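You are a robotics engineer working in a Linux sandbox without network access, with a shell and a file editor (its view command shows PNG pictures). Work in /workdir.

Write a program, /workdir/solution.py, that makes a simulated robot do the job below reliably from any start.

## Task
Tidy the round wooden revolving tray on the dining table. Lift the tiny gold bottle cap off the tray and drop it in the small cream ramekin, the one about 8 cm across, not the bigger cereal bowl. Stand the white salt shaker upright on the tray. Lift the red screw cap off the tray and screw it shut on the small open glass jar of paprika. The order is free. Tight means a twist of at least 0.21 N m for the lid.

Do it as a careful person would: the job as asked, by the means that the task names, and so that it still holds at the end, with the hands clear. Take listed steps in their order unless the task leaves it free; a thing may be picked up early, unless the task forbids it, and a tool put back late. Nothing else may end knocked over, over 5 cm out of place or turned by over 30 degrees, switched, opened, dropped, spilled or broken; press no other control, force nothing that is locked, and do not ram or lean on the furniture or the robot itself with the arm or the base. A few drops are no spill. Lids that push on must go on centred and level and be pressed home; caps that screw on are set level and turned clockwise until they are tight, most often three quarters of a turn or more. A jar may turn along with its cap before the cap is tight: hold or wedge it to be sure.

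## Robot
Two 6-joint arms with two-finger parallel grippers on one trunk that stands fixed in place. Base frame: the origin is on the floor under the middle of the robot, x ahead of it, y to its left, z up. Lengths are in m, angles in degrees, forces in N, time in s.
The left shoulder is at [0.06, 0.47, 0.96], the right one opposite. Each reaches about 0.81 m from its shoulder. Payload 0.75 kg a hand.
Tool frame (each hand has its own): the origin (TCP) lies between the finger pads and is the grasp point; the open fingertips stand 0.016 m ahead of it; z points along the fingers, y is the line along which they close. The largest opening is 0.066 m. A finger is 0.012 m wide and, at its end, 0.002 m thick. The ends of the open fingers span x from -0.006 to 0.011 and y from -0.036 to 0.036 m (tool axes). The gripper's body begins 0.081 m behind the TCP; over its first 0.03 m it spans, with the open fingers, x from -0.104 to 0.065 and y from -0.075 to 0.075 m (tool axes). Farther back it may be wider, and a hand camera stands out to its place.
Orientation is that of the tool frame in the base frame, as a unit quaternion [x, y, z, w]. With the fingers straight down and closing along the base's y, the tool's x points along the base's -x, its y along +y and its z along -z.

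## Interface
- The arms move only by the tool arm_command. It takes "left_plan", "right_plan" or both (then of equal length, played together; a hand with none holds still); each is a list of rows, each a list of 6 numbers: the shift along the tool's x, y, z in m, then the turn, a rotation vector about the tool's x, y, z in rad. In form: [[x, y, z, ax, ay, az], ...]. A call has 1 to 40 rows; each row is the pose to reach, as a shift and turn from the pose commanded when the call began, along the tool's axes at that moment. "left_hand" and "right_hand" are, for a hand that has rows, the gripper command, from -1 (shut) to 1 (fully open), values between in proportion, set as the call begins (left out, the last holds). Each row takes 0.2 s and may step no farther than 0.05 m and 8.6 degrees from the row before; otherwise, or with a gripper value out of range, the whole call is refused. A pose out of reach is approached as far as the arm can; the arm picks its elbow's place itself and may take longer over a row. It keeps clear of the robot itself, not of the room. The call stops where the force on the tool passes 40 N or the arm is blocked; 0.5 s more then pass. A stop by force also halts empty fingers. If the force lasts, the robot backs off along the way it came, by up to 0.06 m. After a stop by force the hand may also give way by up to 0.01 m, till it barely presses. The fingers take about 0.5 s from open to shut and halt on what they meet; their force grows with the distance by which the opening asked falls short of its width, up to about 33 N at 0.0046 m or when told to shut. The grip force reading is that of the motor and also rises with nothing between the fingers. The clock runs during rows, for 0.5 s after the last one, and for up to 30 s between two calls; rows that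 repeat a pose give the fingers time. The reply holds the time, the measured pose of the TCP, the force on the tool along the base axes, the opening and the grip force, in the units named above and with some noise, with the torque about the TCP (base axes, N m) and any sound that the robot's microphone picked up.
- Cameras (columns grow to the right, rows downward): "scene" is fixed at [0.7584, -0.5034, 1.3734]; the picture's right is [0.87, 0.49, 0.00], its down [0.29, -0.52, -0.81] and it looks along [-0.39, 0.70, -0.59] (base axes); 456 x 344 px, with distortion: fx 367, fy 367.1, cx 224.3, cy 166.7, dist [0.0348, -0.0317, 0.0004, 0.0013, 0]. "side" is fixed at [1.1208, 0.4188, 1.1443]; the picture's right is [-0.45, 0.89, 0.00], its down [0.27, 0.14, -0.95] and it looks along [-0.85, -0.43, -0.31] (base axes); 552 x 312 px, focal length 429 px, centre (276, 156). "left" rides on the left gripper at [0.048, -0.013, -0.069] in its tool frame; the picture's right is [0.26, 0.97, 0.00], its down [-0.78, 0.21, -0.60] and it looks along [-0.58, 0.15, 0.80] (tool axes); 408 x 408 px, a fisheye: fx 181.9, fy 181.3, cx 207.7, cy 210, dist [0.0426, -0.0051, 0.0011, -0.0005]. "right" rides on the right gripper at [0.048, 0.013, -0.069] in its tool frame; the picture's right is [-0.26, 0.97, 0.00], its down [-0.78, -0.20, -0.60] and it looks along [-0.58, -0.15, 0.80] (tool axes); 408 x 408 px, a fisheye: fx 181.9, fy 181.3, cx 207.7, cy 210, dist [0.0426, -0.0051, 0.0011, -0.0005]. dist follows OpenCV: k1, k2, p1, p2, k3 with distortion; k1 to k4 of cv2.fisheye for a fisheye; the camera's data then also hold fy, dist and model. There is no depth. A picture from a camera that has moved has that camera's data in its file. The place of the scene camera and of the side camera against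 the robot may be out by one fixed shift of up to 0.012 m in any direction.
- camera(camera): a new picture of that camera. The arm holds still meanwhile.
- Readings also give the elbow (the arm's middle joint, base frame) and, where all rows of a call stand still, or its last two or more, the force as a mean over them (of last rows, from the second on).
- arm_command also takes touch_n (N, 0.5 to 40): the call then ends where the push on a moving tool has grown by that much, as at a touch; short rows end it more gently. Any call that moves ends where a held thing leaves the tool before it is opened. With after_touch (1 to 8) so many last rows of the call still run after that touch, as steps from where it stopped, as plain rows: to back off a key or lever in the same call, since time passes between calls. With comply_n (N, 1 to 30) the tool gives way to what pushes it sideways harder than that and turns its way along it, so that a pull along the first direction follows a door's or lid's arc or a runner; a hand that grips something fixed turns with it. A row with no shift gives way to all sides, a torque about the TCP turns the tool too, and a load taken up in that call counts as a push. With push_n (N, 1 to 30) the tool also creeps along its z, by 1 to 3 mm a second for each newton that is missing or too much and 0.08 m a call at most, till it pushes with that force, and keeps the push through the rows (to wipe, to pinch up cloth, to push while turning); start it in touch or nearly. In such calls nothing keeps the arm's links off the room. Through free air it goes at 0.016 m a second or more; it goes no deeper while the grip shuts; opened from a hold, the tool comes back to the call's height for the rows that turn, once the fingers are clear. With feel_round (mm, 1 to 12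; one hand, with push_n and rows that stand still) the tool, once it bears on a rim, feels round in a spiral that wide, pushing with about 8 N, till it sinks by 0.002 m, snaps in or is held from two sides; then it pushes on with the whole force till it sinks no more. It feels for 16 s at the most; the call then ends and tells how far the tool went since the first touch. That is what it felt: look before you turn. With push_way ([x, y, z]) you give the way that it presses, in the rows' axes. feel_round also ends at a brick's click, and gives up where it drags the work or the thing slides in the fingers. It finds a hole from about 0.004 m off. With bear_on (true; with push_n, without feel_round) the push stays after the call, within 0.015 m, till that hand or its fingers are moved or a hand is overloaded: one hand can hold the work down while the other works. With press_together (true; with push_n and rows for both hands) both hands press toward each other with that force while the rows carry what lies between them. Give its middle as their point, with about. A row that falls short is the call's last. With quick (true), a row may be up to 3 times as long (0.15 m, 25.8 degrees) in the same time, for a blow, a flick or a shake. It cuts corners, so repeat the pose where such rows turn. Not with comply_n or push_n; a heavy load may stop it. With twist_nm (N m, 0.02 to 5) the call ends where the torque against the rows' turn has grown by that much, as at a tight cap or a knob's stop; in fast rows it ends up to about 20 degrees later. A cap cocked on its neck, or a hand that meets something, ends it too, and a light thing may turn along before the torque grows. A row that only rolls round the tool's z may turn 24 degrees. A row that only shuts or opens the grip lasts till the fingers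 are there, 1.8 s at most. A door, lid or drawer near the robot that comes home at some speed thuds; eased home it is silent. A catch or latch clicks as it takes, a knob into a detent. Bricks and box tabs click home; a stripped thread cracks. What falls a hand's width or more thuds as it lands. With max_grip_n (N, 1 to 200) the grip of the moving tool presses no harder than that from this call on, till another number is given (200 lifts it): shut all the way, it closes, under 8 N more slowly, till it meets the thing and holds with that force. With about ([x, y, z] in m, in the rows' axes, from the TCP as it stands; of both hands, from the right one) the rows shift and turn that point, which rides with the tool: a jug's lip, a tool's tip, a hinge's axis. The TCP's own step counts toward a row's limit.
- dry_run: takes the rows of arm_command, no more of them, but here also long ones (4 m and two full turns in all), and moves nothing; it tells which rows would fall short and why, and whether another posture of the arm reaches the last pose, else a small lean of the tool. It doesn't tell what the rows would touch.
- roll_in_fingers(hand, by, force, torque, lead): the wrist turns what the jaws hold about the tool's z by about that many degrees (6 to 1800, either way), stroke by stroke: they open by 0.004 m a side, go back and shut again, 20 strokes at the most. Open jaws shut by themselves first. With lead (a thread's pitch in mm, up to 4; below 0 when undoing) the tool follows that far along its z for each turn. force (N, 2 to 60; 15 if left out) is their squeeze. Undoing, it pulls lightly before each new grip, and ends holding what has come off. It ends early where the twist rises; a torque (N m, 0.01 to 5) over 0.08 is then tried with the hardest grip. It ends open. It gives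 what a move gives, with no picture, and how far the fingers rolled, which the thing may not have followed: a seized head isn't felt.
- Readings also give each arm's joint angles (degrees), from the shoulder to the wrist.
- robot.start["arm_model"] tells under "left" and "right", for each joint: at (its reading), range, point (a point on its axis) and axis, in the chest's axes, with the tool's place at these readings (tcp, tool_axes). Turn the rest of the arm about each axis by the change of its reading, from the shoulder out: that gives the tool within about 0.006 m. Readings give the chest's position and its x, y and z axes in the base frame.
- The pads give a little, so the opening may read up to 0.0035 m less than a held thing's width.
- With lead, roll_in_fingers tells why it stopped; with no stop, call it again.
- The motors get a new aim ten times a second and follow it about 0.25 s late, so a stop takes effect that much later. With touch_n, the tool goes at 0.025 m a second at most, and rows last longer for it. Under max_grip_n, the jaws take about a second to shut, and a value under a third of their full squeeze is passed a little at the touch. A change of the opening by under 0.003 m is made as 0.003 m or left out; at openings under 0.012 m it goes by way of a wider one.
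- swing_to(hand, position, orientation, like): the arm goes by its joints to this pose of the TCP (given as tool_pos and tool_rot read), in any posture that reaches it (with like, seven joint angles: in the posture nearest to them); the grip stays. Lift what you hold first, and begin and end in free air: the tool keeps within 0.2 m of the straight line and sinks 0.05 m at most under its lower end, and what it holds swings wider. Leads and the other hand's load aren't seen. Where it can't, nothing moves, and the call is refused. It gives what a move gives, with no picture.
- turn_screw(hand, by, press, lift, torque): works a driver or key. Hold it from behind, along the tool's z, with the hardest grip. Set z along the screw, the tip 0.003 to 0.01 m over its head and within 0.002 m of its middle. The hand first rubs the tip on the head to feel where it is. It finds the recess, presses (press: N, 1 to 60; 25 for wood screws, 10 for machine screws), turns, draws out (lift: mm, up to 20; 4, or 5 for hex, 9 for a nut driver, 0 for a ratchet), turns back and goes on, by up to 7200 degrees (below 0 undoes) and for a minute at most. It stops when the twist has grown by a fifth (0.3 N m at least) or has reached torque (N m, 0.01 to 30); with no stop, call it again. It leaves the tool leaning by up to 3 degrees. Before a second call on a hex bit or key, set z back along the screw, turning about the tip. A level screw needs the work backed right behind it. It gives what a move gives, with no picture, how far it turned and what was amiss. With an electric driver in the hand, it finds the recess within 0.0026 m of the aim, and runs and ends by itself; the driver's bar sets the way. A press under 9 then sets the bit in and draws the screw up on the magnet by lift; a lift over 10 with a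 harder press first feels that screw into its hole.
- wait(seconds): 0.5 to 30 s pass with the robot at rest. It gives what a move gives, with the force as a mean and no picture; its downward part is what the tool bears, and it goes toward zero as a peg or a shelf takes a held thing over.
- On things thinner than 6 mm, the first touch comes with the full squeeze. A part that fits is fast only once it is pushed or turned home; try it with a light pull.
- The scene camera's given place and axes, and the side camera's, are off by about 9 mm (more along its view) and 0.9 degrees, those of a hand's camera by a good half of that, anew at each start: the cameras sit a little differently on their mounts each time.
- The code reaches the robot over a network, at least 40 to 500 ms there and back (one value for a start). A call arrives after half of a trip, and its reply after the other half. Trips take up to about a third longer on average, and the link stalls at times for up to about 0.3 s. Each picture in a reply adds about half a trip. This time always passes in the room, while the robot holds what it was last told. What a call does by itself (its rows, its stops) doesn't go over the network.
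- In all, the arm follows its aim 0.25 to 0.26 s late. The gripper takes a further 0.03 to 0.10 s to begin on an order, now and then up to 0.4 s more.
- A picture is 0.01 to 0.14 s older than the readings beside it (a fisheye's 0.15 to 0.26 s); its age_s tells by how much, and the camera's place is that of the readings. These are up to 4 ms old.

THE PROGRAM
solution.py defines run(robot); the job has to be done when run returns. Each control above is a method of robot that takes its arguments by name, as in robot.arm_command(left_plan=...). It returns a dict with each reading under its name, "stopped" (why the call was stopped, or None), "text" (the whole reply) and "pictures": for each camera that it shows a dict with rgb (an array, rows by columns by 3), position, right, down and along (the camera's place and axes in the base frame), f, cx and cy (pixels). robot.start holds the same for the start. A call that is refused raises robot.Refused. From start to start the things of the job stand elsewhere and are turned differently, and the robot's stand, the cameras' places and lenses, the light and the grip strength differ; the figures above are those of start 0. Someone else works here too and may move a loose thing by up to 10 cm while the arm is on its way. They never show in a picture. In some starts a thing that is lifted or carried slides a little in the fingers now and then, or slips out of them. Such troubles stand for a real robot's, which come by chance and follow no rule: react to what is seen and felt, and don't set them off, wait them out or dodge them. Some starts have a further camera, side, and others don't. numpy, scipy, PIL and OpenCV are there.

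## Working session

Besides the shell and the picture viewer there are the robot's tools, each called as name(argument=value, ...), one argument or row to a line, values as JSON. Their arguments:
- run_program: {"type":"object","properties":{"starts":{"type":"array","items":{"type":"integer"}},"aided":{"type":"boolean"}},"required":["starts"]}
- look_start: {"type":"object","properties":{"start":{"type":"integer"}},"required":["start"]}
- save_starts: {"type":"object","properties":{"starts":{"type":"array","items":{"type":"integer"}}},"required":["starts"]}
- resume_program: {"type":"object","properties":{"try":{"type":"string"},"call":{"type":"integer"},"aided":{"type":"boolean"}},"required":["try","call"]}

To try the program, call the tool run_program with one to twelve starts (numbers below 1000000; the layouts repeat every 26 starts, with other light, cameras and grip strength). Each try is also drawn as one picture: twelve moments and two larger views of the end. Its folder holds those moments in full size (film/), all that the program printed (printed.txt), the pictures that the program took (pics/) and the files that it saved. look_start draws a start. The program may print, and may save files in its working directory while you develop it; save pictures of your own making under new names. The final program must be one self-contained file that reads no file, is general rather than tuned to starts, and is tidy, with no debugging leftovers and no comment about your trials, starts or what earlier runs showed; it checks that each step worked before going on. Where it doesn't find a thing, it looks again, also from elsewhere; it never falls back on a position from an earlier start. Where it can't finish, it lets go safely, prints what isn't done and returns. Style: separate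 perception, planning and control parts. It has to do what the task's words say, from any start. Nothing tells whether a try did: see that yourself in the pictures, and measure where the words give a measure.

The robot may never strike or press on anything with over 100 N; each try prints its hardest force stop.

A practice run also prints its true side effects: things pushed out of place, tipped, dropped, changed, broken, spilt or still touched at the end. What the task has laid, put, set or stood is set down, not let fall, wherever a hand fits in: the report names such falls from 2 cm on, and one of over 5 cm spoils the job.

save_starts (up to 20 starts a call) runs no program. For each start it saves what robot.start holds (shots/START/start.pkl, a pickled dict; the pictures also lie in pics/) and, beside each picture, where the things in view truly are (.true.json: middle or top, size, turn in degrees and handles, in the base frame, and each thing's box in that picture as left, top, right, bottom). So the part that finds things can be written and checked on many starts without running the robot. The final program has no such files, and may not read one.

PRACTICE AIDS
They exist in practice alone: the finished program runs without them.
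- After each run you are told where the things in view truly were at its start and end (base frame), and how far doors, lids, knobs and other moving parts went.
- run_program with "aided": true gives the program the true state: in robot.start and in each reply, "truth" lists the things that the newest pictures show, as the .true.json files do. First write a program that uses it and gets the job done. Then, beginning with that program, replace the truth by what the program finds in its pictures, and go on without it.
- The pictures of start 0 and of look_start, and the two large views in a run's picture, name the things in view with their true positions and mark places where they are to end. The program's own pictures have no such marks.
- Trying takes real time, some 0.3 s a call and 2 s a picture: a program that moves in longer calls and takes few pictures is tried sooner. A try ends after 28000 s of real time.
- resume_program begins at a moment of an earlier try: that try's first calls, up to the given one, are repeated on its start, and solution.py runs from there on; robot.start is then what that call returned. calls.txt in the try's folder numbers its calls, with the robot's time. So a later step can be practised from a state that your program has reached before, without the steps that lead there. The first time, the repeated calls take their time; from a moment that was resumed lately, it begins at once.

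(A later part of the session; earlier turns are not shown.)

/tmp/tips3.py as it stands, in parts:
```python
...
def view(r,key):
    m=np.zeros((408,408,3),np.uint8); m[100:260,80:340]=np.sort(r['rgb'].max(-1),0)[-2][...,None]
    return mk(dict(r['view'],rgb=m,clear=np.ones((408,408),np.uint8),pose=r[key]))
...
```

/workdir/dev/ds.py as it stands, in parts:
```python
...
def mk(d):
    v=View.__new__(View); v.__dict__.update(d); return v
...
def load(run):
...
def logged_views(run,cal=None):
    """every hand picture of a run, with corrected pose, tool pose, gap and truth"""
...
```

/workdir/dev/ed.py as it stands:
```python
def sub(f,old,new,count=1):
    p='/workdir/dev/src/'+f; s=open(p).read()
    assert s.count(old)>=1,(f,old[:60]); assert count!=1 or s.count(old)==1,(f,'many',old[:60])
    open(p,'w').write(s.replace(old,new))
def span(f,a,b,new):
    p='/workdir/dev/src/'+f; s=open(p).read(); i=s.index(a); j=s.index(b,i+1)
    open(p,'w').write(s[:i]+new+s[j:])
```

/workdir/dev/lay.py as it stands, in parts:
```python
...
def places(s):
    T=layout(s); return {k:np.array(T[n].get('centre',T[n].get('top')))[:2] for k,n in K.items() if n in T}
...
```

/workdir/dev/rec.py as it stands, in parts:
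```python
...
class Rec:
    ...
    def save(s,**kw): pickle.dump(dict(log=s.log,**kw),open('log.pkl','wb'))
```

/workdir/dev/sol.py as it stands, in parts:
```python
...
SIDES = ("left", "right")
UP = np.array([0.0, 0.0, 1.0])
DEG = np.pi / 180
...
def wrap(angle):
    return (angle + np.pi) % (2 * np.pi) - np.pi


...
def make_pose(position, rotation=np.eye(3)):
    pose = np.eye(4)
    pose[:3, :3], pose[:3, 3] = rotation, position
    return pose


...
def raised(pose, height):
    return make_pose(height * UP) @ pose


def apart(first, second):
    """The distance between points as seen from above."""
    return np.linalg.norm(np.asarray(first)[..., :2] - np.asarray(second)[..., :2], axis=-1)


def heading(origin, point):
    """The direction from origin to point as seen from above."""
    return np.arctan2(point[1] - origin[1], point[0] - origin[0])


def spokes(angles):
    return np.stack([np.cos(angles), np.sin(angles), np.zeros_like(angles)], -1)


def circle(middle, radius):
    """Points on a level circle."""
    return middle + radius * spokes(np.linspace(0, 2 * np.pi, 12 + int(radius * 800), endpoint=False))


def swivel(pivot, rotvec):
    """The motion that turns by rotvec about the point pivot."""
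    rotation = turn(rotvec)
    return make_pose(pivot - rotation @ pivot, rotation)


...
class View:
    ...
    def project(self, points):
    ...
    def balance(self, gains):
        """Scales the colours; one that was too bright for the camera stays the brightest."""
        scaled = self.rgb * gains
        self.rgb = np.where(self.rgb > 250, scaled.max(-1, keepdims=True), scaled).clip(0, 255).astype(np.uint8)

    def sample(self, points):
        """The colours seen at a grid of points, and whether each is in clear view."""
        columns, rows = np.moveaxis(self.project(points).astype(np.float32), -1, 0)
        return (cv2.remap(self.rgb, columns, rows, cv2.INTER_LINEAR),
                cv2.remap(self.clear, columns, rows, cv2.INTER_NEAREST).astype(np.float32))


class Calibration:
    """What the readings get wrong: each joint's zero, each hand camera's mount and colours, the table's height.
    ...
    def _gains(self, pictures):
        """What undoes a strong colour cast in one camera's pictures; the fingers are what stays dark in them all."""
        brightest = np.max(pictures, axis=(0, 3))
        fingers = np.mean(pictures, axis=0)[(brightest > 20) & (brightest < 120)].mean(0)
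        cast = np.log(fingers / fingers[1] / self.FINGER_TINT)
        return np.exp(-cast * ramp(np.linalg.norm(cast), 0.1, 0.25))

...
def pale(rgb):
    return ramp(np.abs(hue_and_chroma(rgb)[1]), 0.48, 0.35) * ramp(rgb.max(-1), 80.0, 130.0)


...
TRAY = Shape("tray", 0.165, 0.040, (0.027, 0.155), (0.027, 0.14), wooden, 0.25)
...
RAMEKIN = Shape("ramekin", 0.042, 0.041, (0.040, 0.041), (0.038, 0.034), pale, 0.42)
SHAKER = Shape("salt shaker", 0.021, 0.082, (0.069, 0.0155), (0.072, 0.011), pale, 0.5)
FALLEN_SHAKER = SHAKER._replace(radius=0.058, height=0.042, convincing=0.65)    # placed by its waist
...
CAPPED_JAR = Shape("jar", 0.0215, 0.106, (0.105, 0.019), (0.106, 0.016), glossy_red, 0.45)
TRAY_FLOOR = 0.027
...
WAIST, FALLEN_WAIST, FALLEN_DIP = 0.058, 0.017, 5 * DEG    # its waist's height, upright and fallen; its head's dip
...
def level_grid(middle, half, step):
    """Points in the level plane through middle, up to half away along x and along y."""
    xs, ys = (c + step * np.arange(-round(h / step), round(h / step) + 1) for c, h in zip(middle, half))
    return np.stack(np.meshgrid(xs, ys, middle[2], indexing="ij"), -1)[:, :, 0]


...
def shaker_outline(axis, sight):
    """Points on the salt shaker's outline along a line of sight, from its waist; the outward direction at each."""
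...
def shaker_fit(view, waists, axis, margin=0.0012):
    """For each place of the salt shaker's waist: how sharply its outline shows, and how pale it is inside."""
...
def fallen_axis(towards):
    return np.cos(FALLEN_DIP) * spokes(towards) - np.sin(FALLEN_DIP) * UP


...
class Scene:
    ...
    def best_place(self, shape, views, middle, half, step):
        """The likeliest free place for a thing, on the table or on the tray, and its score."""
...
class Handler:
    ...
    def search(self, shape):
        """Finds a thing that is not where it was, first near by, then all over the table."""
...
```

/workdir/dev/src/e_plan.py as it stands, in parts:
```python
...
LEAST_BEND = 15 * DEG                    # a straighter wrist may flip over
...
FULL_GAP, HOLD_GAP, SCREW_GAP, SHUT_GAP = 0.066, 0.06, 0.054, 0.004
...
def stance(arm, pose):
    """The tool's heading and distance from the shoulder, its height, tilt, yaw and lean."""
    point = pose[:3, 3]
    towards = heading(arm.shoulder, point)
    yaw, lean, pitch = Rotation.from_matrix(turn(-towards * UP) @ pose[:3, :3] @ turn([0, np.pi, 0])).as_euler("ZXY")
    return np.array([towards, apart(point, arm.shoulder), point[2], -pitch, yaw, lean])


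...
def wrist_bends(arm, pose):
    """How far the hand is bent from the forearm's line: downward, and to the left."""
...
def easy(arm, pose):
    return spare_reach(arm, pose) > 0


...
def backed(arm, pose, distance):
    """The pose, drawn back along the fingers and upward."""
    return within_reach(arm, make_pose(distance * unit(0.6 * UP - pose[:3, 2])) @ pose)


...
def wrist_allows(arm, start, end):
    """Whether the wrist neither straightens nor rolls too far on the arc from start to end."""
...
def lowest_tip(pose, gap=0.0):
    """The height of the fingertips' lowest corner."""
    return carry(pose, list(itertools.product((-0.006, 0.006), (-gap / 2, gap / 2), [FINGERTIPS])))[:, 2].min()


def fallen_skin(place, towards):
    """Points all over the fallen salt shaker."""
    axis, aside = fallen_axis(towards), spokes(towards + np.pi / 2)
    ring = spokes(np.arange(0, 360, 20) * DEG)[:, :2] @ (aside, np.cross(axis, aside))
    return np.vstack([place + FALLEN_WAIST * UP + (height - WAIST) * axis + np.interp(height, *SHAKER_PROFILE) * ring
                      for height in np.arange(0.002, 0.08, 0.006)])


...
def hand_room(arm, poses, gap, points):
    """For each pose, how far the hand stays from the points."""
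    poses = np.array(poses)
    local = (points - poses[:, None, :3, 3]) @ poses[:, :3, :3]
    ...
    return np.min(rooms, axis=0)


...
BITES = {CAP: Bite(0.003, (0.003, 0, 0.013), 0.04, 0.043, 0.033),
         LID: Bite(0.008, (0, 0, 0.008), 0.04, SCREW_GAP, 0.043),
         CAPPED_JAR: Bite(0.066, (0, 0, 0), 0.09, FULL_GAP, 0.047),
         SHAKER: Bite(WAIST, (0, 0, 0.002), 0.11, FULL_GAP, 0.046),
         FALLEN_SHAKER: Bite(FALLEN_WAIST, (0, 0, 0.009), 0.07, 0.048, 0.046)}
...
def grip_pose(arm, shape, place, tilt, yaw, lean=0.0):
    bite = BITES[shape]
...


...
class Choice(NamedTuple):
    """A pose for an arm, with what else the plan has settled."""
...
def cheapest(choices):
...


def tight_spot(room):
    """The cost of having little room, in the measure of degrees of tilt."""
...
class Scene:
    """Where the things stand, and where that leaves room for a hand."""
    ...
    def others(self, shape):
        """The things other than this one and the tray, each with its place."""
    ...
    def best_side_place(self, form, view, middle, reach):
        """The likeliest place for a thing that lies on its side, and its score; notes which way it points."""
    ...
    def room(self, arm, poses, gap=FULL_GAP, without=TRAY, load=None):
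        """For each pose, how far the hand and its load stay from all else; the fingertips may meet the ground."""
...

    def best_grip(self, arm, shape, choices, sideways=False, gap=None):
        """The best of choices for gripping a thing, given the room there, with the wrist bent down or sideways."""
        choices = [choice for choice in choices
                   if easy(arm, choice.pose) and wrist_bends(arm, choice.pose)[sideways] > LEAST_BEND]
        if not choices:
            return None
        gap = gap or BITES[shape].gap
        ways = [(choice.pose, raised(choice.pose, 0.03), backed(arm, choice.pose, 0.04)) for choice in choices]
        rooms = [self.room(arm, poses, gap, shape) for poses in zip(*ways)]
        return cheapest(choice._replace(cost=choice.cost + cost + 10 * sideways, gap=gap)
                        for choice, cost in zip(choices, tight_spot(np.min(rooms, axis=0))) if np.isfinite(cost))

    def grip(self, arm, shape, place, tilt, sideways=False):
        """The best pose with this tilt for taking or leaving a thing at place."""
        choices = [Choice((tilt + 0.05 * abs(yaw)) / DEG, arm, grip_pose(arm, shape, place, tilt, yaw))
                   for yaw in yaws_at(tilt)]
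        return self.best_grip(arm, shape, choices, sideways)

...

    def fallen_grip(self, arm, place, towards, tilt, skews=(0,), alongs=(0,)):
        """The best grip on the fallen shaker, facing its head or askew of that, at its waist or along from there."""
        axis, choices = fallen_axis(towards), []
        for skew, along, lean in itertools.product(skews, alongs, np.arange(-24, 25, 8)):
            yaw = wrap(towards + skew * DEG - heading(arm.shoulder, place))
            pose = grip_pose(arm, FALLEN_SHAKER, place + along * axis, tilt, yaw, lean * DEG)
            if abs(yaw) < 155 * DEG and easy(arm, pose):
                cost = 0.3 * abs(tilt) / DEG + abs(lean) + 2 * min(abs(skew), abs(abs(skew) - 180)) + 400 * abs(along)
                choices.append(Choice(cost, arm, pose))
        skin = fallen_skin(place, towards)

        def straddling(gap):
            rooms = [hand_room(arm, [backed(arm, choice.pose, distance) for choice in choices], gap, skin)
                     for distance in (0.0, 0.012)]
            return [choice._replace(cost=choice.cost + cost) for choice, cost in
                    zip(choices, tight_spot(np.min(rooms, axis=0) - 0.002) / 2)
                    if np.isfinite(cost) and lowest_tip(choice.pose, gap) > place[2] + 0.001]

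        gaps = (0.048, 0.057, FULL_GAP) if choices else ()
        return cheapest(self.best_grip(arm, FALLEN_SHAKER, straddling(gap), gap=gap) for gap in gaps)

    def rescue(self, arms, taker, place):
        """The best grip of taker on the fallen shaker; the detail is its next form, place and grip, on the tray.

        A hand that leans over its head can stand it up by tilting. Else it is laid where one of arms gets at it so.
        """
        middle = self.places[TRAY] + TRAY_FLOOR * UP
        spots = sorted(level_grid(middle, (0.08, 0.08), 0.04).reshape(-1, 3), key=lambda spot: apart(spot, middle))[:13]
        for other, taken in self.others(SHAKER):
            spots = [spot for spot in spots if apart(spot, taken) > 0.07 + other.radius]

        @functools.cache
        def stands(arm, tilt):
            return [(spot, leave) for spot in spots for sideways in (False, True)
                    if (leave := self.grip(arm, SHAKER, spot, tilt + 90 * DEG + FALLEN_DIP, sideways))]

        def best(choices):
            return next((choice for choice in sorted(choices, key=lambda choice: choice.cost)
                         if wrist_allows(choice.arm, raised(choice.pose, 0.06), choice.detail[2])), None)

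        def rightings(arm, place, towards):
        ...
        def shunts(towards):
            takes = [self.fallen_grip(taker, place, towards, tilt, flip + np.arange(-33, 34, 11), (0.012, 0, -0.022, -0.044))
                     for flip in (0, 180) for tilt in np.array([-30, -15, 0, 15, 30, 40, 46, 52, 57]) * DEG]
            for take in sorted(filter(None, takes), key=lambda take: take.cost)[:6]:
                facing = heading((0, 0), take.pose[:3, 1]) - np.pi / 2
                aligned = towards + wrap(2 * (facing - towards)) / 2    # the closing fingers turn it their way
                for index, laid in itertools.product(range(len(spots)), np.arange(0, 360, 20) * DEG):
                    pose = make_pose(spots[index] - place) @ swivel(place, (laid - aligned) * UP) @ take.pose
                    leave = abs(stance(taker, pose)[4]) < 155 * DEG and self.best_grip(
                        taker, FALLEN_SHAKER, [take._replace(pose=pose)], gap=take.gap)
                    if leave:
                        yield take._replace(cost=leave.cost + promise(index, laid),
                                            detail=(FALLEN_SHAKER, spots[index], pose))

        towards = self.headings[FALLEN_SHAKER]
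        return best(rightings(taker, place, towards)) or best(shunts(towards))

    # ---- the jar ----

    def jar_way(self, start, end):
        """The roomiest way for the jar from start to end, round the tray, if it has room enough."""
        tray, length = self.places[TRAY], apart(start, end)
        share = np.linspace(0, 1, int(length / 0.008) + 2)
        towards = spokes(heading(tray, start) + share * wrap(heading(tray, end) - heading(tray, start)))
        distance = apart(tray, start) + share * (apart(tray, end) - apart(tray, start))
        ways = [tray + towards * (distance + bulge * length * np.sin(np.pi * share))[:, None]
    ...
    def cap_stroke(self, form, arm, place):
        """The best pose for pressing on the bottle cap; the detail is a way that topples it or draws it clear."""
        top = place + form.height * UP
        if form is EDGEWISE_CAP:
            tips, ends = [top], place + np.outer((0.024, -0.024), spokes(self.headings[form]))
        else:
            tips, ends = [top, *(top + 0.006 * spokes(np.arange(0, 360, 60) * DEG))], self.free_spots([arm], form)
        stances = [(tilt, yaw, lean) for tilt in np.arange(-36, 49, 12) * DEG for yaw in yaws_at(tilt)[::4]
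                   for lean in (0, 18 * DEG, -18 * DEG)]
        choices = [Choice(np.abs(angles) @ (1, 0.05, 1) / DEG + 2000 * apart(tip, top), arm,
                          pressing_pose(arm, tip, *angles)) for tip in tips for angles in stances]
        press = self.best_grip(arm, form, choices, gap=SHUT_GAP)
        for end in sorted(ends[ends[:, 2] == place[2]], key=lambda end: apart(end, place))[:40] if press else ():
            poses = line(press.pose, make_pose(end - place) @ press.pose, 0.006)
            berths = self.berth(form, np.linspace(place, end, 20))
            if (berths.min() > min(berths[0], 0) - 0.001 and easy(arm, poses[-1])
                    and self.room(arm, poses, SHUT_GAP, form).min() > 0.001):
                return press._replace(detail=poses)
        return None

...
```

```bash
cd /workdir/dev; cat > /tmp/e2.py <<'E'
from ed import *
f='e_plan.py'
span(f,'    def best_grip(','    def grip(self, arm, shape, place, tilt','''    def graded(self, arm, shape, choices, sideways=False, gap=None):
        """The choices for a grip that the arm can take with its wrist bent down or sideways; little room costs."""
        choices = [choice for choice in choices
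                   if easy(arm, choice.pose) and wrist_bends(arm, choice.pose)[sideways] > LEAST_BEND]
        if not choices:
            return []
        gap = gap or BITES[shape].gap
        ways = [(choice.pose, raised(choice.pose, 0.03), backed(arm, choice.pose, 0.04)) for choice in choices]
        rooms = [self.room(arm, poses, gap, shape) for poses in zip(*ways)]
        return [choice._replace(cost=choice.cost + cost + 10 * sideways, gap=gap)
                for choice, cost in zip(choices, tight_spot(np.min(rooms, axis=0))) if np.isfinite(cost)]

''')
sub(f,'return self.best_grip(arm, shape, choices, sideways)','return cheapest(self.graded(arm, shape, choices, sideways))')
sub(f,'press = self.best_grip(arm, form, choices, gap=SHUT_GAP)','press = cheapest(self.graded(arm, form, choices, gap=SHUT_GAP))')
span(f,'    def fallen_grip(','    # ---- the jar ----','''    def fallen_grip(self, arm, place, towards, tilt, skews=(0,), alongs=(0,)):
        """The best grip on the fallen shaker, facing its head or askew of that, at its waist or along from there."""
        axis, skin, choices = fallen_axis(towards), fallen_skin(place, towards), []
        for skew, along, lean in itertools.product(skews, alongs, np.arange(-24, 25, 8)):
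            yaw = wrap(towards + skew * DEG - heading(arm.shoulder, place))
            pose = grip_pose(arm, FALLEN_SHAKER, place + along * axis, tilt, yaw, lean * DEG)
            if abs(yaw) < 155 * DEG and easy(arm, pose):
                cost = 0.3 * abs(tilt) / DEG + abs(lean) + 2 * min(abs(skew), abs(skew - 180)) + 400 * abs(along)
                choices.append(Choice(cost, arm, pose))

        def straddling(gap):
            rooms = [hand_room(arm, [backed(arm, choice.pose, distance) for choice in choices], gap, skin)
                     for distance in (0.0, 0.012)]
            return [choice._replace(cost=choice.cost + cost / 2)
                    for choice, cost in zip(choices, tight_spot(np.min(rooms, axis=0)))
                    if np.isfinite(cost) and lowest_tip(choice.pose, gap) > place[2] + 0.001]

        return cheapest(choice for gap in (0.039, 0.048, 0.057, FULL_GAP) if choices
                        for choice in self.graded(arm, FALLEN_SHAKER, straddling(gap), gap=gap))

    def rescue(self, arms, taker, place):
        """The best grip of taker on the fallen shaker; the detail is its next form, place and grip, on the tray.

        A hand that leans over its head can stand it up by tilting. Else it is laid where one of arms gets at it so.
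        """
        middle, towards = self.places[TRAY] + TRAY_FLOOR * UP, self.headings[FALLEN_SHAKER]
        spots = sorted(level_grid(middle, (0.08, 0.08), 0.04).reshape(-1, 3), key=lambda spot: apart(spot, middle))[:13]
        for other, taken in self.others(SHAKER):
            spots = [spot for spot in spots if apart(spot, taken) > 0.07 + other.radius]

        @functools.cache
        def stands(arm, tilt):
            return [(spot, leave) for spot in spots for sideways in (False, True)
                    if (leave := self.grip(arm, SHAKER, spot, tilt + 90 * DEG + FALLEN_DIP, sideways))]

        def allowed(take):
            return wrist_allows(take.arm, raised(take.pose, 0.06), take.detail[2])

        def righting(arm, place, towards):
            takes = {tilt: self.fallen_grip(arm, place, towards, tilt) for tilt in np.arange(-35, -19, 5) * DEG}
            choices = [take._replace(cost=take.cost + leave.cost + 200 * apart(spot, middle),
                                     detail=(SHAKER, spot, leave.pose))
                       for tilt, take in takes.items() if take for spot, leave in stands(arm, tilt)]
            return next(filter(allowed, sorted(choices, key=lambda choice: choice.cost)), None)

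        @functools.cache
        def promising(index, laid):
            return all(any(righting(arm, spots[index], laid + error * DEG) for arm in arms) for error in (-12, 12))

        def layings(take):
            facing = heading((0, 0), take.pose[:3, 1]) - np.pi / 2
            aligned = towards + wrap(2 * (facing - towards)) / 2    # the closing fingers turn it their way
            leaves = [Choice(take.cost + 100 * min(apart(spot, arm.shoulder) for arm in arms), taker,
                             make_pose(spot - place) @ swivel(place, (laid - aligned) * UP) @ take.pose, (index, laid))
                      for index, spot in enumerate(spots) for laid in np.arange(0, 360, 20) * DEG]
            return [(leave, take._replace(cost=500 + leave.cost,
                                          detail=(FALLEN_SHAKER, spots[leave.detail[0]], leave.pose)))
                    for leave in self.graded(taker, FALLEN_SHAKER, leaves, gap=take.gap)
                    if abs(stance(taker, leave.pose)[4]) < 155 * DEG]

        def shunt():
            takes = [self.fallen_grip(taker, place, towards, tilt, flip + np.arange(-33, 34, 11), ALONG)
                     for flip in (0, 180) for tilt in np.array([-30, -15, 0, 20, 35, 42, 48, 54]) * DEG]
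            pairs = sorted((pair for take in takes if take for pair in layings(take)), key=lambda pair: pair[0].cost)
            good = (take for leave, take in pairs if promising(*leave.detail))
            rest = (take._replace(cost=take.cost + 200) for _, take in pairs)
            return next(filter(allowed, itertools.chain(good, rest)), None)

        return righting(taker, place, towards) or shunt()

'''.replace('ALONG','(0.012, 0, -0.022, -0.044)'))
E
PYTHONPATH=/workdir/dev:$PYTHONPATH python3 /tmp/e2.py; ./build.sh; (timeout 570 python3 rescuetest.py 1 40 > /tmp/r1.txt &  timeout 570 python3 rescuetest.py 2 40 > /tmp/r2.txt; wait); cat /tmp/r1.txt /tmp/r2.txt | cut -c1-150
```

```text
21 rim183 x -73 L0.74 R0.62 l t48 y12 l0 s-1 a-44 >y140 o80 | l t-35 y135 l8 s0 a0 >y15 o57 6s
25 rim 64 x  20 L0.75 R0.60 r t35 y21 l0 s0 a0 >y-14 o57 | l t-30 y83 l0 s0 a0 >y15 o0 5s
 6 rim 76 x 157 L0.99 R0.32 r t0 y-23 l0 s0 a0 >y-137 o80 | r t-35 y43 l-0 s0 a0 >y15 o57 9s
14 rim104 x-107 L0.92 R0.71 NONE 0s
 7 rim155 x-169 L0.84 R0.65 r t35 y11 l0 s0 a0 >y5 o57 | l t0 y-77 l0 s0 a0 >y43 o80 | l t-30 y43 l0 s0 a0 >y15 o0 27s
15 rim 77 x-130 L0.69 R0.63 r t-35 y-130 l0 s0 a0 >y-35 o57 2s
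 0 rim-63 x  78 L0.76 R0.78 NONE 0s
12 rim125 x-112 L0.79 R0.59 r t-35 y-112 l0 s0 a0 >y-40 o57 0s
21 rim111 x 161 L0.71 R0.69 l t42 y34 l-8 s-33 a0 >y-145 o80 | l t-35 y41 l0 s0 a0 >y15 o57 13s
22 rim167 x  -5 L0.84 R0.68 r t42 y-5 l0 s0 a0 >y-1 o80 | l t-35 y102 l0 s0 a0 >y15 o0 4s
23 rim 87 x-137 L0.72 R0.64 r t-35 y-136 l0 s-0 a0 >y-35 o57 1s
 5 rim 72 x -28 L0.89 R0.71 r t35 y-28 l16 s1 a-22 >y-10 o80 | l t-20 y83 l-16 s0 a0 >y15 o0 4s
15 rim 61 x 167 L0.74 R0.74 NONE 1s
10 rim201 x-129 L0.78 R0.61 r t-35 y-129 l0 s0 a0 >y-35 o80 0s
 5 rim-122 x  84 L0.71 R0.73 r t48 y4 l0 s-0 a-22 >y11 o57 | l t-35 y98 l-16 s0 a0 >y-40 o0 3s
21 rim120 x  39 L0.73 R0.70 r t48 y39 l0 s-2 a-44 >y-1 o57 | l t-35 y96 l0 s-0 a0 >y15 o57 4s
23 rim 36 x  64 L0.71 R0.73 NONE 1s
21 rim160 x -96 L0.73 R0.65 l t48 y-11 l0 s0 a-22 >y138 o80 | l t-35 y134 l8 s0 a0 >y15 o57 6s
 5 rim111 x-100 L0.87 R0.61 r t-35 y-100 l8 s0 a0 >y15 o0 1s
 6 rim131 x -26 L1.07 R0.39 r t0 y-26 l0 s0 a0 >y43 o80 | r t-35 y43 l0 s0 a0 >y15 o57 11s
24 rim 85 x-142 L0.69 R0.60 r t-35 y-141 l0 s0 a0 >y-35 o57 2s
21 rim 73 x  64 L0.68 R0.74 r t48 y-17 l0 s1 a-44 >y-1 o57 | l t-35 y95 l0 s0 a0 >y15 o57 6s
 0 rim 95 x-113 L0.88 R0.66 r t-35 y-113 l16 s0 a0 >y15 o0 1s
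25 rim124 x -84 L0.83 R0.75 NONE 0s
 9 rim104 x-123 L0.79 R0.64 r t-35 y-122 l0 s0 a0 >y-40 o57 0s
18 rim 78 x 163 L0.85 R0.61 r t35 y-17 l0 s0 a0 >y10 o80 | l t0 y-77 l8 s0 a0 >y-117 o80 | l t-35 y-116 l0 s0 a0 >y-40 o40 10s
20 rim106 x-115 L0.75 R0.62 r t-35 y-114 l0 s-0 a0 >y-30 o40 1s
18 rim 37 x -19 L0.83 R0.67 r t35 y-8 l24 s12 a-44 >y10 o80 | l t-30 y95 l-8 s0 a0 >y15 o0 4s
 1 rim 60 x 171 L0.94 R0.34 r t0 y-9 l0 s0 a12 >y-143 o80 | r t-35 y38 l0 s0 a0 >y15 o40 8s
17 rim 88 x -70 L0.88 R0.66 r t35 y-60 l16 s13 a-22 >y-10 o80 | l t-20 y76 l-24 s-0 a0 >y15 o0 3s
12 rim 83 x -76 L0.78 R0.69 r t35 y-66 l24 s15 a-44 >y-20 o80 | l t-35 y78 l0 s-0 a0 >y15 o0 4s
15 rim 50 x 106 L0.70 R0.65 r t-20 y106 l-24 s0 a0 >y15 o40 2s
 2 rim 79 x 107 L0.76 R0.60 r t-25 y107 l-0 s0 a0 >y15 o0 1s
17 rim-104 x  58 L0.73 R0.69 l t48 y-27 l0 s12 a12 >y-58 o80 | l t-35 y121 l0 s-0 a0 >y-40 o0 5s
20 rim128 x 102 L0.79 R0.57 r t-35 y101 l0 s0 a0 >y-30 o40 1s
22 rim168 x -70 L0.83 R0.68 r t-15 y110 l-24 s4 a-44 >y141 o57 | l t-35 y61 l-8 s0 a0 >y15 o0 4s
20 rim121 x -96 L0.78 R0.66 r t20 y-74 l24 s26 a-44 >y-39 o57 | l t-30 y57 l-8 s0 a0 >y15 o40 15s
12 rim-61 x-123 L0.61 R0.66 r t-30 y139 l0 s0 a0 >y15 o0 5s
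20 rim 74 x   4 L0.76 R0.68 r t42 y4 l-0 s0 a0 >y-1 o80 | l t-35 y102 l0 s0 a0 >y15 o0 4s
10 rim186 x -52 L0.79 R0.70 r t54 y-41 l0 s14 a-44 >y-26 o40 | l t-35 y78 l0 s0 a0 >y15 o57 5s
0.875
 4 rim 85 x -25 L0.86 R0.73 r t42 y-25 l16 s1 a-44 >y7 o80 | l t-35 y102 l0 s0 a0 >y15 o0 4s
 8 rim123 x -72 L0.86 R0.68 r t20 y-61 l24 s15 a-44 >y-16 o80 | l t-25 y76 l0 s0 a0 >y15 o0 4s
 3 rim 76 x -44 L1.01 R0.43 r t0 y-44 l0 s0 a0 >y62 o80 | r t0 y62 l0 s0 a0 >y62 o80 | r t0 y62 l0 s0 a0 >y62 o80 | r t0 y62 l0 s0 a0 >y62 o80 58s
12 rim 43 x  28 L0.78 R0.74 r t54 y28 l0 s-2 a-44 >y24 o57 | l t-35 y116 l-0 s0 a0 >y15 o0 3s
23 rim122 x-104 L0.78 R0.73 NONE 0s
17 rim 37 x 105 L0.78 R0.57 r t-20 y105 l-16 s0 a0 >y15 o0 0s
22 rim 88 x  86 L0.74 R0.58 r t-25 y86 l-8 s0 a0 >y15 o0 1s
 2 rim161 x -89 L0.84 R0.66 r t20 y-78 l24 s15 a-44 >y-21 o80 | l t-35 y74 l0 s0 a0 >y15 o0 4s
21 rim 44 x  77 L0.66 R0.76 r t48 y-4 l8 s0 a-44 >y-1 o57 | l t-35 y96 l0 s0 a0 >y15 o57 4s
 9 rim-92 x 116 L0.64 R0.69 l t-35 y116 l-8 s-0 a0 >y15 o0 2s
16 rim 67 x -15 L0.95 R0.31 r t0 y-15 l0 s0 a0 >y40 o80 | r t-35 y39 l0 s0 a0 >y15 o57 11s
 0 rim 97 x-120 L0.86 R0.61 r t-35 y-120 l0 s0 a0 >y15 o0 1s
 4 rim176 x -53 L0.90 R0.61 r t35 y-54 l0 s0 a0 >y-14 o80 | l t-35 y83 l-8 s-0 a0 >y15 o0 5s
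25 rim168 x -72 L0.87 R0.74 NONE 0s
11 rim 28 x-138 L0.63 R0.63 r t-20 y123 l-24 s-0 a0 >y15 o57 3s
19 rim 73 x -60 L0.94 R0.39 r t0 y-60 l0 s0 a0 >y35 o80 | r t-30 y35 l0 s0 a0 >y15 o57 14s
20 rim 91 x  -2 L0.75 R0.60 r t35 y-2 l0 s0 a0 >y4 o57 | l t-35 y102 l0 s-0 a0 >y15 o0 5s
18 rim-64 x  21 L0.76 R0.71 r t42 y21 l-8 s-1 a-22 >y13 o40 | l t-30 y101 l-16 s0 a0 >y15 o0 4s
22 rim 58 x 127 L0.70 R0.59 r t-35 y127 l0 s-0 a0 >y-30 o40 40s
 8 rim 94 x  14 L0.86 R0.74 r t48 y14 l0 s-1 a-44 >y-15 o57 | l t-35 y77 l-8 s0 a-0 >y15 o0 3s
22 rim177 x -14 L0.84 R0.64 r t35 y-14 l0 s0 a0 >y-12 o80 | l t-35 y83 l-16 s-0 a0 >y15 o0 5s
15 rim 30 x 161 L0.66 R0.64 r t35 y-19 l8 s0 a12 >y-19 o57 | l t0 y-97 l0 s0 a0 >y43 o80 | l t-35 y42 l0 s0 a0 >y15 o40 27s
23 rim103 x -70 L0.76 R0.69 r t-30 y120 l-24 s14 a-44 >y142 o40 | l t-20 y57 l-8 s0 a0 >y40 o57 3s
18 rim 77 x -51 L0.85 R0.63 r t42 y-52 l8 s-1 a12 >y-10 o80 | l t-30 y83 l-16 s0 a0 >y15 o0 5s
 8 rim168 x-133 L0.91 R0.68 r t-35 y-133 l8 s0 a0 >y-30 o40 1s
22 rim115 x  -9 L0.79 R0.66 r t42 y-9 l0 s0 a0 >y-1 o80 | l t-35 y102 l0 s-0 a0 >y15 o0 5s
 4 rim129 x  -2 L0.90 R0.70 r t42 y-2 l0 s-0 a0 >y-14 o80 | l t-35 y83 l-8 s0 a0 >y15 o0 4s
11 rim 24 x  60 L0.70 R0.71 NONE 1s
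 5 rim-57 x 140 L0.75 R0.67 r t-35 y140 l0 s0 a0 >y15 o0 1s
 4 rim108 x-114 L0.85 R0.65 r t-35 y-114 l16 s0 a0 >y15 o0 1s
10 rim154 x -63 L0.72 R0.57 r t-20 y-62 l16 s0 a0 >y35 o57 6s
11 rim 64 x  77 L0.76 R0.75 r t48 y1 l0 s-0 a-44 >y-17 o57 | l t-35 y77 l0 s0 a0 >y15 o0 3s
20 rim107 x-153 L0.75 R0.60 r t-35 y-153 l0 s0 a-0 >y-30 o40 1s
 8 rim-50 x -45 L0.70 R0.70 l t42 y37 l0 s-2 a-44 >y-82 o80 | l t-35 y-75 l8 s0 a0 >y-40 o80 6s
 1 rim 86 x-169 L0.97 R0.35 r t0 y11 l0 s0 a0 >y-142 o80 | r t-35 y38 l0 s0 a0 >y15 o40 9s
16 rim131 x -51 L1.03 R0.37 r t0 y-51 l0 s0 a0 >y40 o80 | r t-35 y39 l0 s0 a0 >y15 o57 13s
21 rim 89 x 136 L0.71 R0.70 l t35 y-33 l8 s12 a12 >y-127 o80 | l t-35 y52 l0 s0 a0 >y15 o57 5s
17 rim120 x -54 L0.92 R0.68 r t35 y-54 l16 s2 a-22 >y-9 o80 | l t-20 y83 l-24 s0 a0 >y15 o0 3s
14 rim-92 x  71 L0.76 R0.70 l t54 y-18 l0 s11 a12 >y-40 o40 | l t-35 y136 l0 s0 a0 >y-40 o0 4s
 5 rim-50 x -35 L0.77 R0.73 r t48 y-35 l8 s2 a-44 >y12 o57 | l t-35 y97 l-16 s-0 a0 >y-40 o0 3s
0.9
```

```bash
cd /workdir; cat > /tmp/stats.py <<'E'
import glob,re,pickle,numpy as np
out=[]
for f in sorted(glob.glob('/workdir/runs/0[2-4]*/trace.txt')):
    L=open(f).read().split('\n'); ev=[]; n=0
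    for i,l in enumerate(L):
        m=re.match(r'\s*\[(\d+) ',l)
        if m: n=int(m[1])
        m=re.search(r'best_side_place\(salt shaker \[(.*?)\] ([\d.]+)\) -> \((\[.*?\]|None) ([\d.]+)\)',l)
        k=re.search(r'best_place\(salt shaker\) -> \((\[.*?\]|None) ([\d.]+)\)',L[i-1])
        if m and k: ev.append((n,m[1],float(m[2]),m[3],float(m[4]),k[1],float(k[2])))
    if not ev: continue
    D=pickle.load(open(f[:-9]+'log.pkl','rb'))['log']
    for n,mid,reach,lp,ls,sp,ss in ev:
        if D[n][0]!='camera': continue
        t=[x for x in D[n][2].get('truth') or [] if x['name']=='salt shaker']
        P=lambda s: None if s=='None' else np.array(s.strip('[]').split(),float)/1000
        out.append(dict(run=f.split('/')[-2],call=n,mid=P(mid),reach=reach,lp=P(lp),ls=ls,sp=P(sp),ss=ss,truth=t[0] if t else None,aided='truth' in D[0][2]))
pickle.dump(out,open('/tmp/shk.pkl','wb')); print(len(out))
E
python3 /tmp/stats.py; python3 - <<'E'
import pickle,numpy as np
O=[o for o in pickle.load(open('/tmp/shk.pkl','rb')) if o['aided']]
def cls(o):
    t=o['truth']
    if not t or np.abs(np.array(t['centre'][:2])-o['mid'][:2]).max()>o['reach'] or t['centre'][2]<0.7: return 'absent'
    return 'lying' if t.get('tilt',0)>60 else 'standing'
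for c in ('standing','lying','absent'):
    X=[o for o in O if cls(o)==c]; print(c,len(X))
    for k in ('ss','ls'): print('  ',k,np.percentile([o[k] for o in X],[0,1,5,25,50,75,95,99,100]).round(2))
    if c=='standing': print([(o['run'],o['call'],o['ss'],o['ls']) for o in X if o['ls']>0.53 or o['ls']>o['ss']-0.05])
    if c=='lying': print([(o['run'],o['call'],o['ss'],o['ls']) for o in X if o['ls']<0.66])
    if c=='absent': print([(o['run'],o['call'],o['ss'],o['ls']) for o in X if o['ls']>0.5 or o['ss']>0.5])
E
```

```text
185
standing 66
   ss [0.54 0.56 0.6  0.78 0.82 0.84 0.86 0.86 0.87]
   ls [0.27 0.28 0.33 0.38 0.45 0.49 0.52 0.54 0.56]
[('045_start228', 266, 0.761, 0.559)]
lying 35
   ss [0.33 0.33 0.37 0.46 0.48 0.51 0.53 0.55 0.57]
   ls [0.57 0.57 0.58 0.61 0.74 0.78 0.8  0.81 0.81]
[('048_start232', 226, 0.529, 0.591), ('048_start232', 232, 0.51, 0.571), ('048_start232', 235, 0.483, 0.609), ('048_start232', 238, 0.477, 0.582), ('048_start232', 241, 0.471, 0.608), ('048_start232', 251, 0.473, 0.601), ('048_start232', 254, 0.458, 0.589), ('048_start232', 257, 0.443, 0.595), ('048_start232', 269, 0.458, 0.615), ('048_start232', 287, 0.462, 0.585), ('048_start232', 290, 0.483, 0.617), ('048_start232', 293, 0.472, 0.611), ('048_start232', 311, 0.458, 0.591)]
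absent 84
   ss [0.19 0.2  0.26 0.29 0.32 0.35 0.4  0.47 0.48]
   ls [0.32 0.34 0.43 0.49 0.51 0.54 0.6  0.63 0.63]
[('048_start11', 300, 0.386, 0.503), ('048_start11', 348, 0.397, 0.52), ('048_start11', 350, 0.345, 0.513), ('048_start11', 357, 0.319, 0.594), ('048_start11', 363, 0.47, 0.547), ('048_start11', 369, 0.294, 0.531), ('048_start11', 376, 0.416, 0.531), ('048_start11', 382, 0.282, 0.511), ('048_start11', 432, 0.378, 0.568), ('048_start11', 434, 0.329, 0.52), ('048_start11', 436, 0.341, 0.541), ('048_start11', 439, 0.481, 0.567), ('048_start11', 441, 0.33, 0.569), ('048_start11', 443, 0.366, 0.519), ('048_start11', 448, 0.331, 0.522), ('048_start11', 450, 0.333, 0.566), ('048_start11', 452, 0.335, 0.503), ('048_start11', 461, 0.359, 0.529), ('048_start11', 465, 0.355, 0.518), ('048_start11', 508, 0.308, 0.517), ('048_start11', 514, 0.392, 0.566), ('048_start11', 518, 0.317, 0.521), ('048_start11', 522, 0.328, 0.503), ('048_start11', 525, 0.295, 0.525), ('048_start11', 527, 0.317, 0.509), ('048_start11', 531, 0.331, 0.623), ('048_start11', 543, 0.309, 0.606), ('048_start11', 588, 0.373, 0.556), ('048_start11', 590, 0.325, 0.513), ('048_start11', 593, 0.331, 0.514), ('048_start11', 596, 0.329, 0.618), ('048_start11', 602, 0.353, 0.52), ('048_start11', 605, 0.328, 0.514), ('048_start11', 607, 0.285, 0.562), ('048_start11', 613, 0.352, 0.53), ('048_start11', 618, 0.289, 0.537), ('048_start11', 659, 0.339, 0.63), ('048_start11', 665, 0.405, 0.539), ('048_start11', 674, 0.323, 0.551), ('048_start11', 676, 0.4, 0.532), ('048_start11', 678, 0.295, 0.514), ('048_start11', 686, 0.309, 0.55), ('048_start11', 688, 0.349, 0.544), ('048_start11', 691, 0.29, 0.514), ('048_start11', 732, 0.314, 0.508), ('048_start11', 734, 0.272, 0.509), ('048_start11', 739, 0.315, 0.624), ('048_start11',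 746, 0.315, 0.556), ('048_start11', 750, 0.318, 0.545), ('048_start11', 752, 0.373, 0.553), ('048_start11', 756, 0.345, 0.56)]
```

```bash
cd /workdir; rm -f /tmp/*.png; cat > /tmp/ov.py <<'E'
import sys; sys.path.insert(0,'/workdir/dev')
from ds import *
from PIL import Image
V={v.call:v for v in logged_views('048_start232')}
S=Scene(); S.places[TRAY]=np.array([0.47,0.17,0]); t=[]
for c in (219,226,235,273):
    v=V[c]; p,s=S.best_side_place(FALLEN_SHAKER,v,np.array([0.61,0.03,0]),0.06); h=S.headings[FALLEN_SHAKER]
    w=p+FALLEN_WAIST*UP; o,n=shaker_outline(fallen_axis(h),w-v.eye); print(c,p,h/DEG,s,shaker_fit(v,w[None],fallen_axis(h)))
    px=v.project(w+o); m=px.mean(0).astype(int); im=cv2.resize(np.pad(v.rgb,((60,60),(60,60),(0,0)))[m[1]:m[1]+120,m[0]:m[0]+120],None,fx=4,fy=4,interpolation=cv2.INTER_CUBIC)
    a=v.sample((w+o-0.0012*n)[None])[0][0]; b=v.sample((w+o+0.0012*n)[None])[0][0]; st=np.linalg.norm(a.astype(float)-b,axis=-1)
    for q,k,pl in zip(px,st,pale(a)): cv2.circle(im,tuple(((q-m+60.5)*4).astype(int)),3,(0,255,0) if k>30 and pl>0.5 else (0,0,255) if k>30 else (255,0,0),-1)
    t.append(im)
Image.fromarray(np.vstack([np.hstack(t[:2]),np.hstack(t[2:])]).astype(np.uint8)).save('/tmp/a.png')
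E
python3 /tmp/ov.py
```

```text
219 [0.62 0.04 0.  ] 57.0 0.6888003925284581 (array([0.71]), array([0.93]))
226 [0.62 0.04 0.  ] 57.0 0.5888016065396091 (array([0.69]), array([0.72]))
235 [0.62 0.04 0.  ] 57.0 0.6187558676562667 (array([0.72]), array([0.73]))
273 [0.6 0.  0. ] 267.0 0.5114440855089589 (array([0.61]), array([0.7]))
```

View /tmp/a.png

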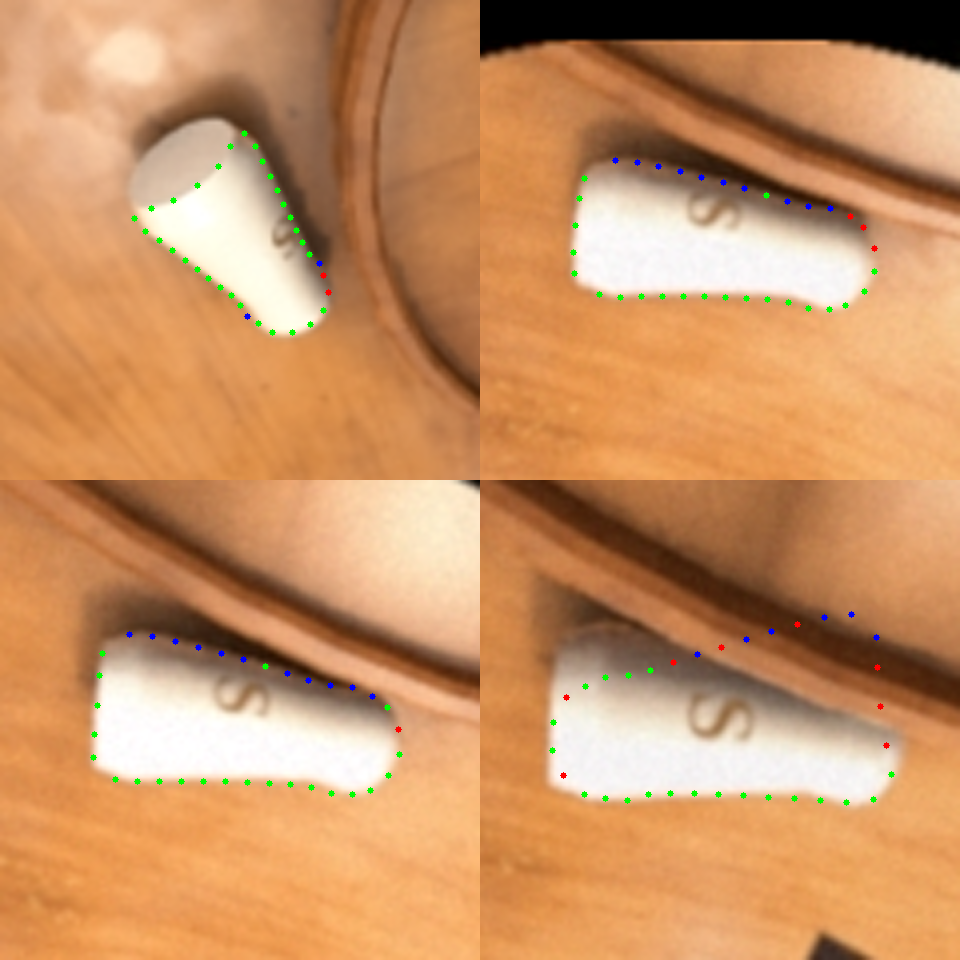

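```bash
cd /workdir; cat > /tmp/mkshk.py <<'E'
import sys; sys.path.insert(0,'/workdir/dev')
from ds import *
import os
out=[]; rng=np.random.default_rng(0)
for f in sorted(glob.glob('/workdir/runs/0[2-4]*/trace.txt')):
    run=f.split('/')[-2]; t=open(f).read()
    if int(run[:3])<26 or not os.path.exists(f[:-9]+'log.pkl'): continue
    if not ('right_shaker' in t or run=='048_start11' or rng.random()<0.2): continue
    try: D=pickle.load(open(f[:-9]+'log.pkl','rb')); V=logged_views(run)
    except Exception as e: print(run,e); continue
    if 'truth' not in D['log'][0][2]: continue
    cal=Calibration({}); G={s:cal._gains([v.rgb for v in V if v.side==s and v.call<37]) for s in SIDES}; n=0
    for v in V:
        if v.call<37 or v.gap<0.04: continue
        tr=[x for x in D['log'][v.call][2].get('truth') or [] if x['name']=='salt shaker']; T=v.truth.get('middle of the revolving tray')
        if not T: continue
        below=v.tool[:3,3]*(1,1,0)
        if v.tool[2,3]<0.085: continue
        c=np.array(tr[0]['centre']) if tr else None
        kind='absent' if c is None or c[2]<0.7 or apart(c,below)>0.2 else 'skip' if apart(c,below)>0.1 else 'lying' if tr[0].get('tilt',0)>60 else 'standing'
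        if kind=='skip' or (kind=='absent' and rng.random()>(0.3 if run=='048_start11' else 0.06)) or (kind=='standing' and v.tool[2,3]<0.15): continue
        v.balance(G[v.side]); P={k:np.r_[v.truth[k]['centre'][:2],0] for k in ('ramekin','spice jar') if k in v.truth}
        out.append(dict(run=run,call=v.call,view=dict(v.__dict__),kind=kind,c=c,tray=np.r_[T['top'][:2],0],below=below,P=P))
pickle.dump(out,open('/tmp/shkviews.pkl','wb'))
from collections import Counter; print(Counter(o['kind'] for o in out))
E
python3 /tmp/mkshk.py
cat > /tmp/evshk.py <<'E'
import sys; sys.path.insert(0,'/workdir/dev')
from ds import *
import sol
mode=float(sys.argv[1])
def fit(view, waists, axis, margin=0.0012):
    outline, outward = shaker_outline(axis, waists.mean(0) - view.eye)
    inner, seen = view.sample(waists[:, None] + outline - margin * outward)
    outer, clear = view.sample(waists[:, None] + outline + margin * outward)
    step, counts = np.linalg.norm(outer.astype(float) - inner, axis=-1), seen * clear
    weights = counts / np.maximum(counts.sum(1, keepdims=True), 0.7 * len(outline))
    deep=view.sample(waists[:, None] + outline - max(mode,margin) * outward)[0]
    return (weights * step / (step + 30)).sum(1), (weights * pale(deep)).sum(1)
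sol.shaker_fit=fit
O=pickle.load(open('/tmp/shkviews.pkl','rb')); R=[]
for o in O:
    v=mk(o['view']); S=Scene(); S.places[TRAY]=o['tray']
    for k,sh in (('ramekin',RAMEKIN),('spice jar',CAPPED_JAR)):
        if k in o['P']: S.places[sh]=o['P'][k]
    sp,ss=S.best_place(SHAKER,[v],o['below'],(0.14,0.14),0.001); lp,ls=S.best_side_place(FALLEN_SHAKER,v,o['below'],0.14)
    e=None if lp is None or o['c'] is None else apart(lp-0.017*spokes(np.array(S.headings[FALLEN_SHAKER])),o['c'])
    R.append((o['kind'],o['run'],o['call'],round(float(ss),2),round(float(ls),2),e and round(1000*e)))
for c in ('standing','lying','absent'):
    X=[r for r in R if r[0]==c]; print(mode,c,len(X))
    for k in (3,4): print('  ',np.percentile([r[k] for r in X],[0,1,5,25,50,75,95,99,100]).round(2))
    print('  ',[r[1:] for r in X if (c=='standing' and r[4]>min(0.58,r[3]-0.03)) or (c=='lying' and (r[4]<0.66 or r[5]>14)) or (c=='absent' and r[4]>0.6)])
E
(timeout 500 python3 /tmp/evshk.py 0 > /tmp/r1.txt & timeout 500 python3 /tmp/evshk.py 0.007 > /tmp/r2.txt; wait); cat /tmp/r1.txt /tmp/r2.txt
```

```text
Counter({'lying': 138, 'absent': 103, 'standing': 98})
0.0 standing 98
   [0.33 0.53 0.65 0.76 0.82 0.84 0.86 0.87 0.87]
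   [0.27 0.28 0.29 0.34 0.38 0.46 0.51 0.53 0.53]
   [('026_start11', 171, 0.33, 0.37, 36)]
0.0 lying 138
   [0.24 0.31 0.33 0.4  0.48 0.52 0.6  0.64 0.7 ]
   [0.43 0.49 0.51 0.65 0.74 0.79 0.83 0.86 0.87]
   [('036_start176', 152, 0.34, 0.61, 168), ('036_start176', 189, 0.38, 0.43, 262), ('036_start176', 239, 0.45, 0.59, 5), ('037_start175', 202, 0.44, 0.64, 6), ('037_start175', 204, 0.32, 0.64, 7), ('037_start176', 153, 0.38, 0.64, 156), ('037_start176', 156, 0.24, 0.62, 148), ('037_start176', 193, 0.54, 0.56, 6), ('037_start176', 289, 0.63, 0.62, 3), ('037_start180', 235, 0.58, 0.64, 7), ('037_start180', 237, 0.52, 0.63, 6), ('037_start181', 171, 0.49, 0.65, 3), ('037_start181', 187, 0.49, 0.65, 3), ('048_start232', 226, 0.53, 0.58, 2), ('048_start232', 232, 0.51, 0.57, 2), ('048_start232', 235, 0.48, 0.61, 2), ('048_start232', 238, 0.48, 0.58, 2), ('048_start232', 241, 0.46, 0.61, 2), ('048_start232', 243, 0.31, 0.51, 3), ('048_start232', 251, 0.47, 0.6, 3), ('048_start232', 254, 0.46, 0.59, 2), ('048_start232', 257, 0.44, 0.59, 3), ('048_start232', 259, 0.34, 0.52, 8), ('048_start232', 261, 0.37, 0.5, 10), ('048_start232', 269, 0.46, 0.62, 2), ('048_start232', 271, 0.36, 0.51, 9), ('048_start232', 273, 0.32, 0.51, 9), ('048_start232', 287, 0.46, 0.59, 2), ('048_start232', 290, 0.48, 0.62, 2), ('048_start232', 293, 0.47, 0.61, 2), ('048_start232', 295, 0.32, 0.5, 4), ('048_start232', 297, 0.37, 0.5, 4), ('048_start232', 311, 0.46, 0.58, 2), ('048_start232', 313, 0.36, 0.53, 208), ('048_start232', 315, 0.33, 0.49, 4)]
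0.0 absent 103
   [0.   0.   0.07 0.24 0.3  0.34 0.41 0.47 0.48]
   [0.15 0.34 0.36 0.44 0.46 0.52 0.59 0.62 0.63]
   [('027_start22', 161, 0.4, 0.61, 456), ('033_start135', 97, 0.0, 0.62, 456), ('033_start155', 97, 0.0, 0.61, 466), ('048_start11', 531, 0.33, 0.62, 542), ('048_start11', 659, 0.34, 0.63, 541)]
0.007 standing 98
   [0.33 0.53 0.65 0.76 0.82 0.84 0.86 0.87 0.87]
   [0.29 0.29 0.32 0.36 0.42 0.48 0.54 0.55 0.57]
   [('026_start11', 171, 0.33, 0.38, 37)]
0.007 lying 138
   [0.24 0.31 0.33 0.4  0.48 0.52 0.6  0.64 0.7 ]
   [0.43 0.54 0.59 0.69 0.75 0.79 0.84 0.86 0.87]
   [('036_start176', 152, 0.34, 0.63, 158), ('036_start176', 155, 0.31, 0.64, 141), ('036_start176', 189, 0.38, 0.43, 262), ('036_start176', 239, 0.45, 0.61, 5), ('037_start175', 202, 0.44, 0.65, 7), ('037_start176', 153, 0.38, 0.66, 156), ('037_start176', 156, 0.24, 0.63, 148), ('037_start176', 193, 0.54, 0.58, 6), ('037_start176', 289, 0.63, 0.64, 3), ('037_start180', 235, 0.58, 0.65, 7), ('037_start180', 237, 0.52, 0.64, 7), ('037_start181', 171, 0.49, 0.65, 3), ('037_start181', 187, 0.49, 0.65, 3), ('048_start232', 243, 0.31, 0.58, 3), ('048_start232', 259, 0.34, 0.59, 3), ('048_start232', 261, 0.37, 0.53, 4), ('048_start232', 271, 0.36, 0.57, 4), ('048_start232', 273, 0.32, 0.59, 3), ('048_start232', 295, 0.32, 0.58, 3), ('048_start232', 297, 0.37, 0.59, 3), ('048_start232', 313, 0.36, 0.59, 4), ('048_start232', 315, 0.33, 0.55, 4)]
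0.007 absent 103
   [0.   0.   0.07 0.24 0.3  0.34 0.41 0.47 0.48]
   [0.18 0.25 0.39 0.44 0.48 0.52 0.6  0.63 0.64]
   [('027_start22', 161, 0.4, 0.61, 456), ('033_start155', 97, 0.0, 0.64, 465), ('048_start11', 114, 0.0, 0.61, 393), ('048_start11', 531, 0.33, 0.62, 542), ('048_start11', 659, 0.34, 0.63, 541)]
```

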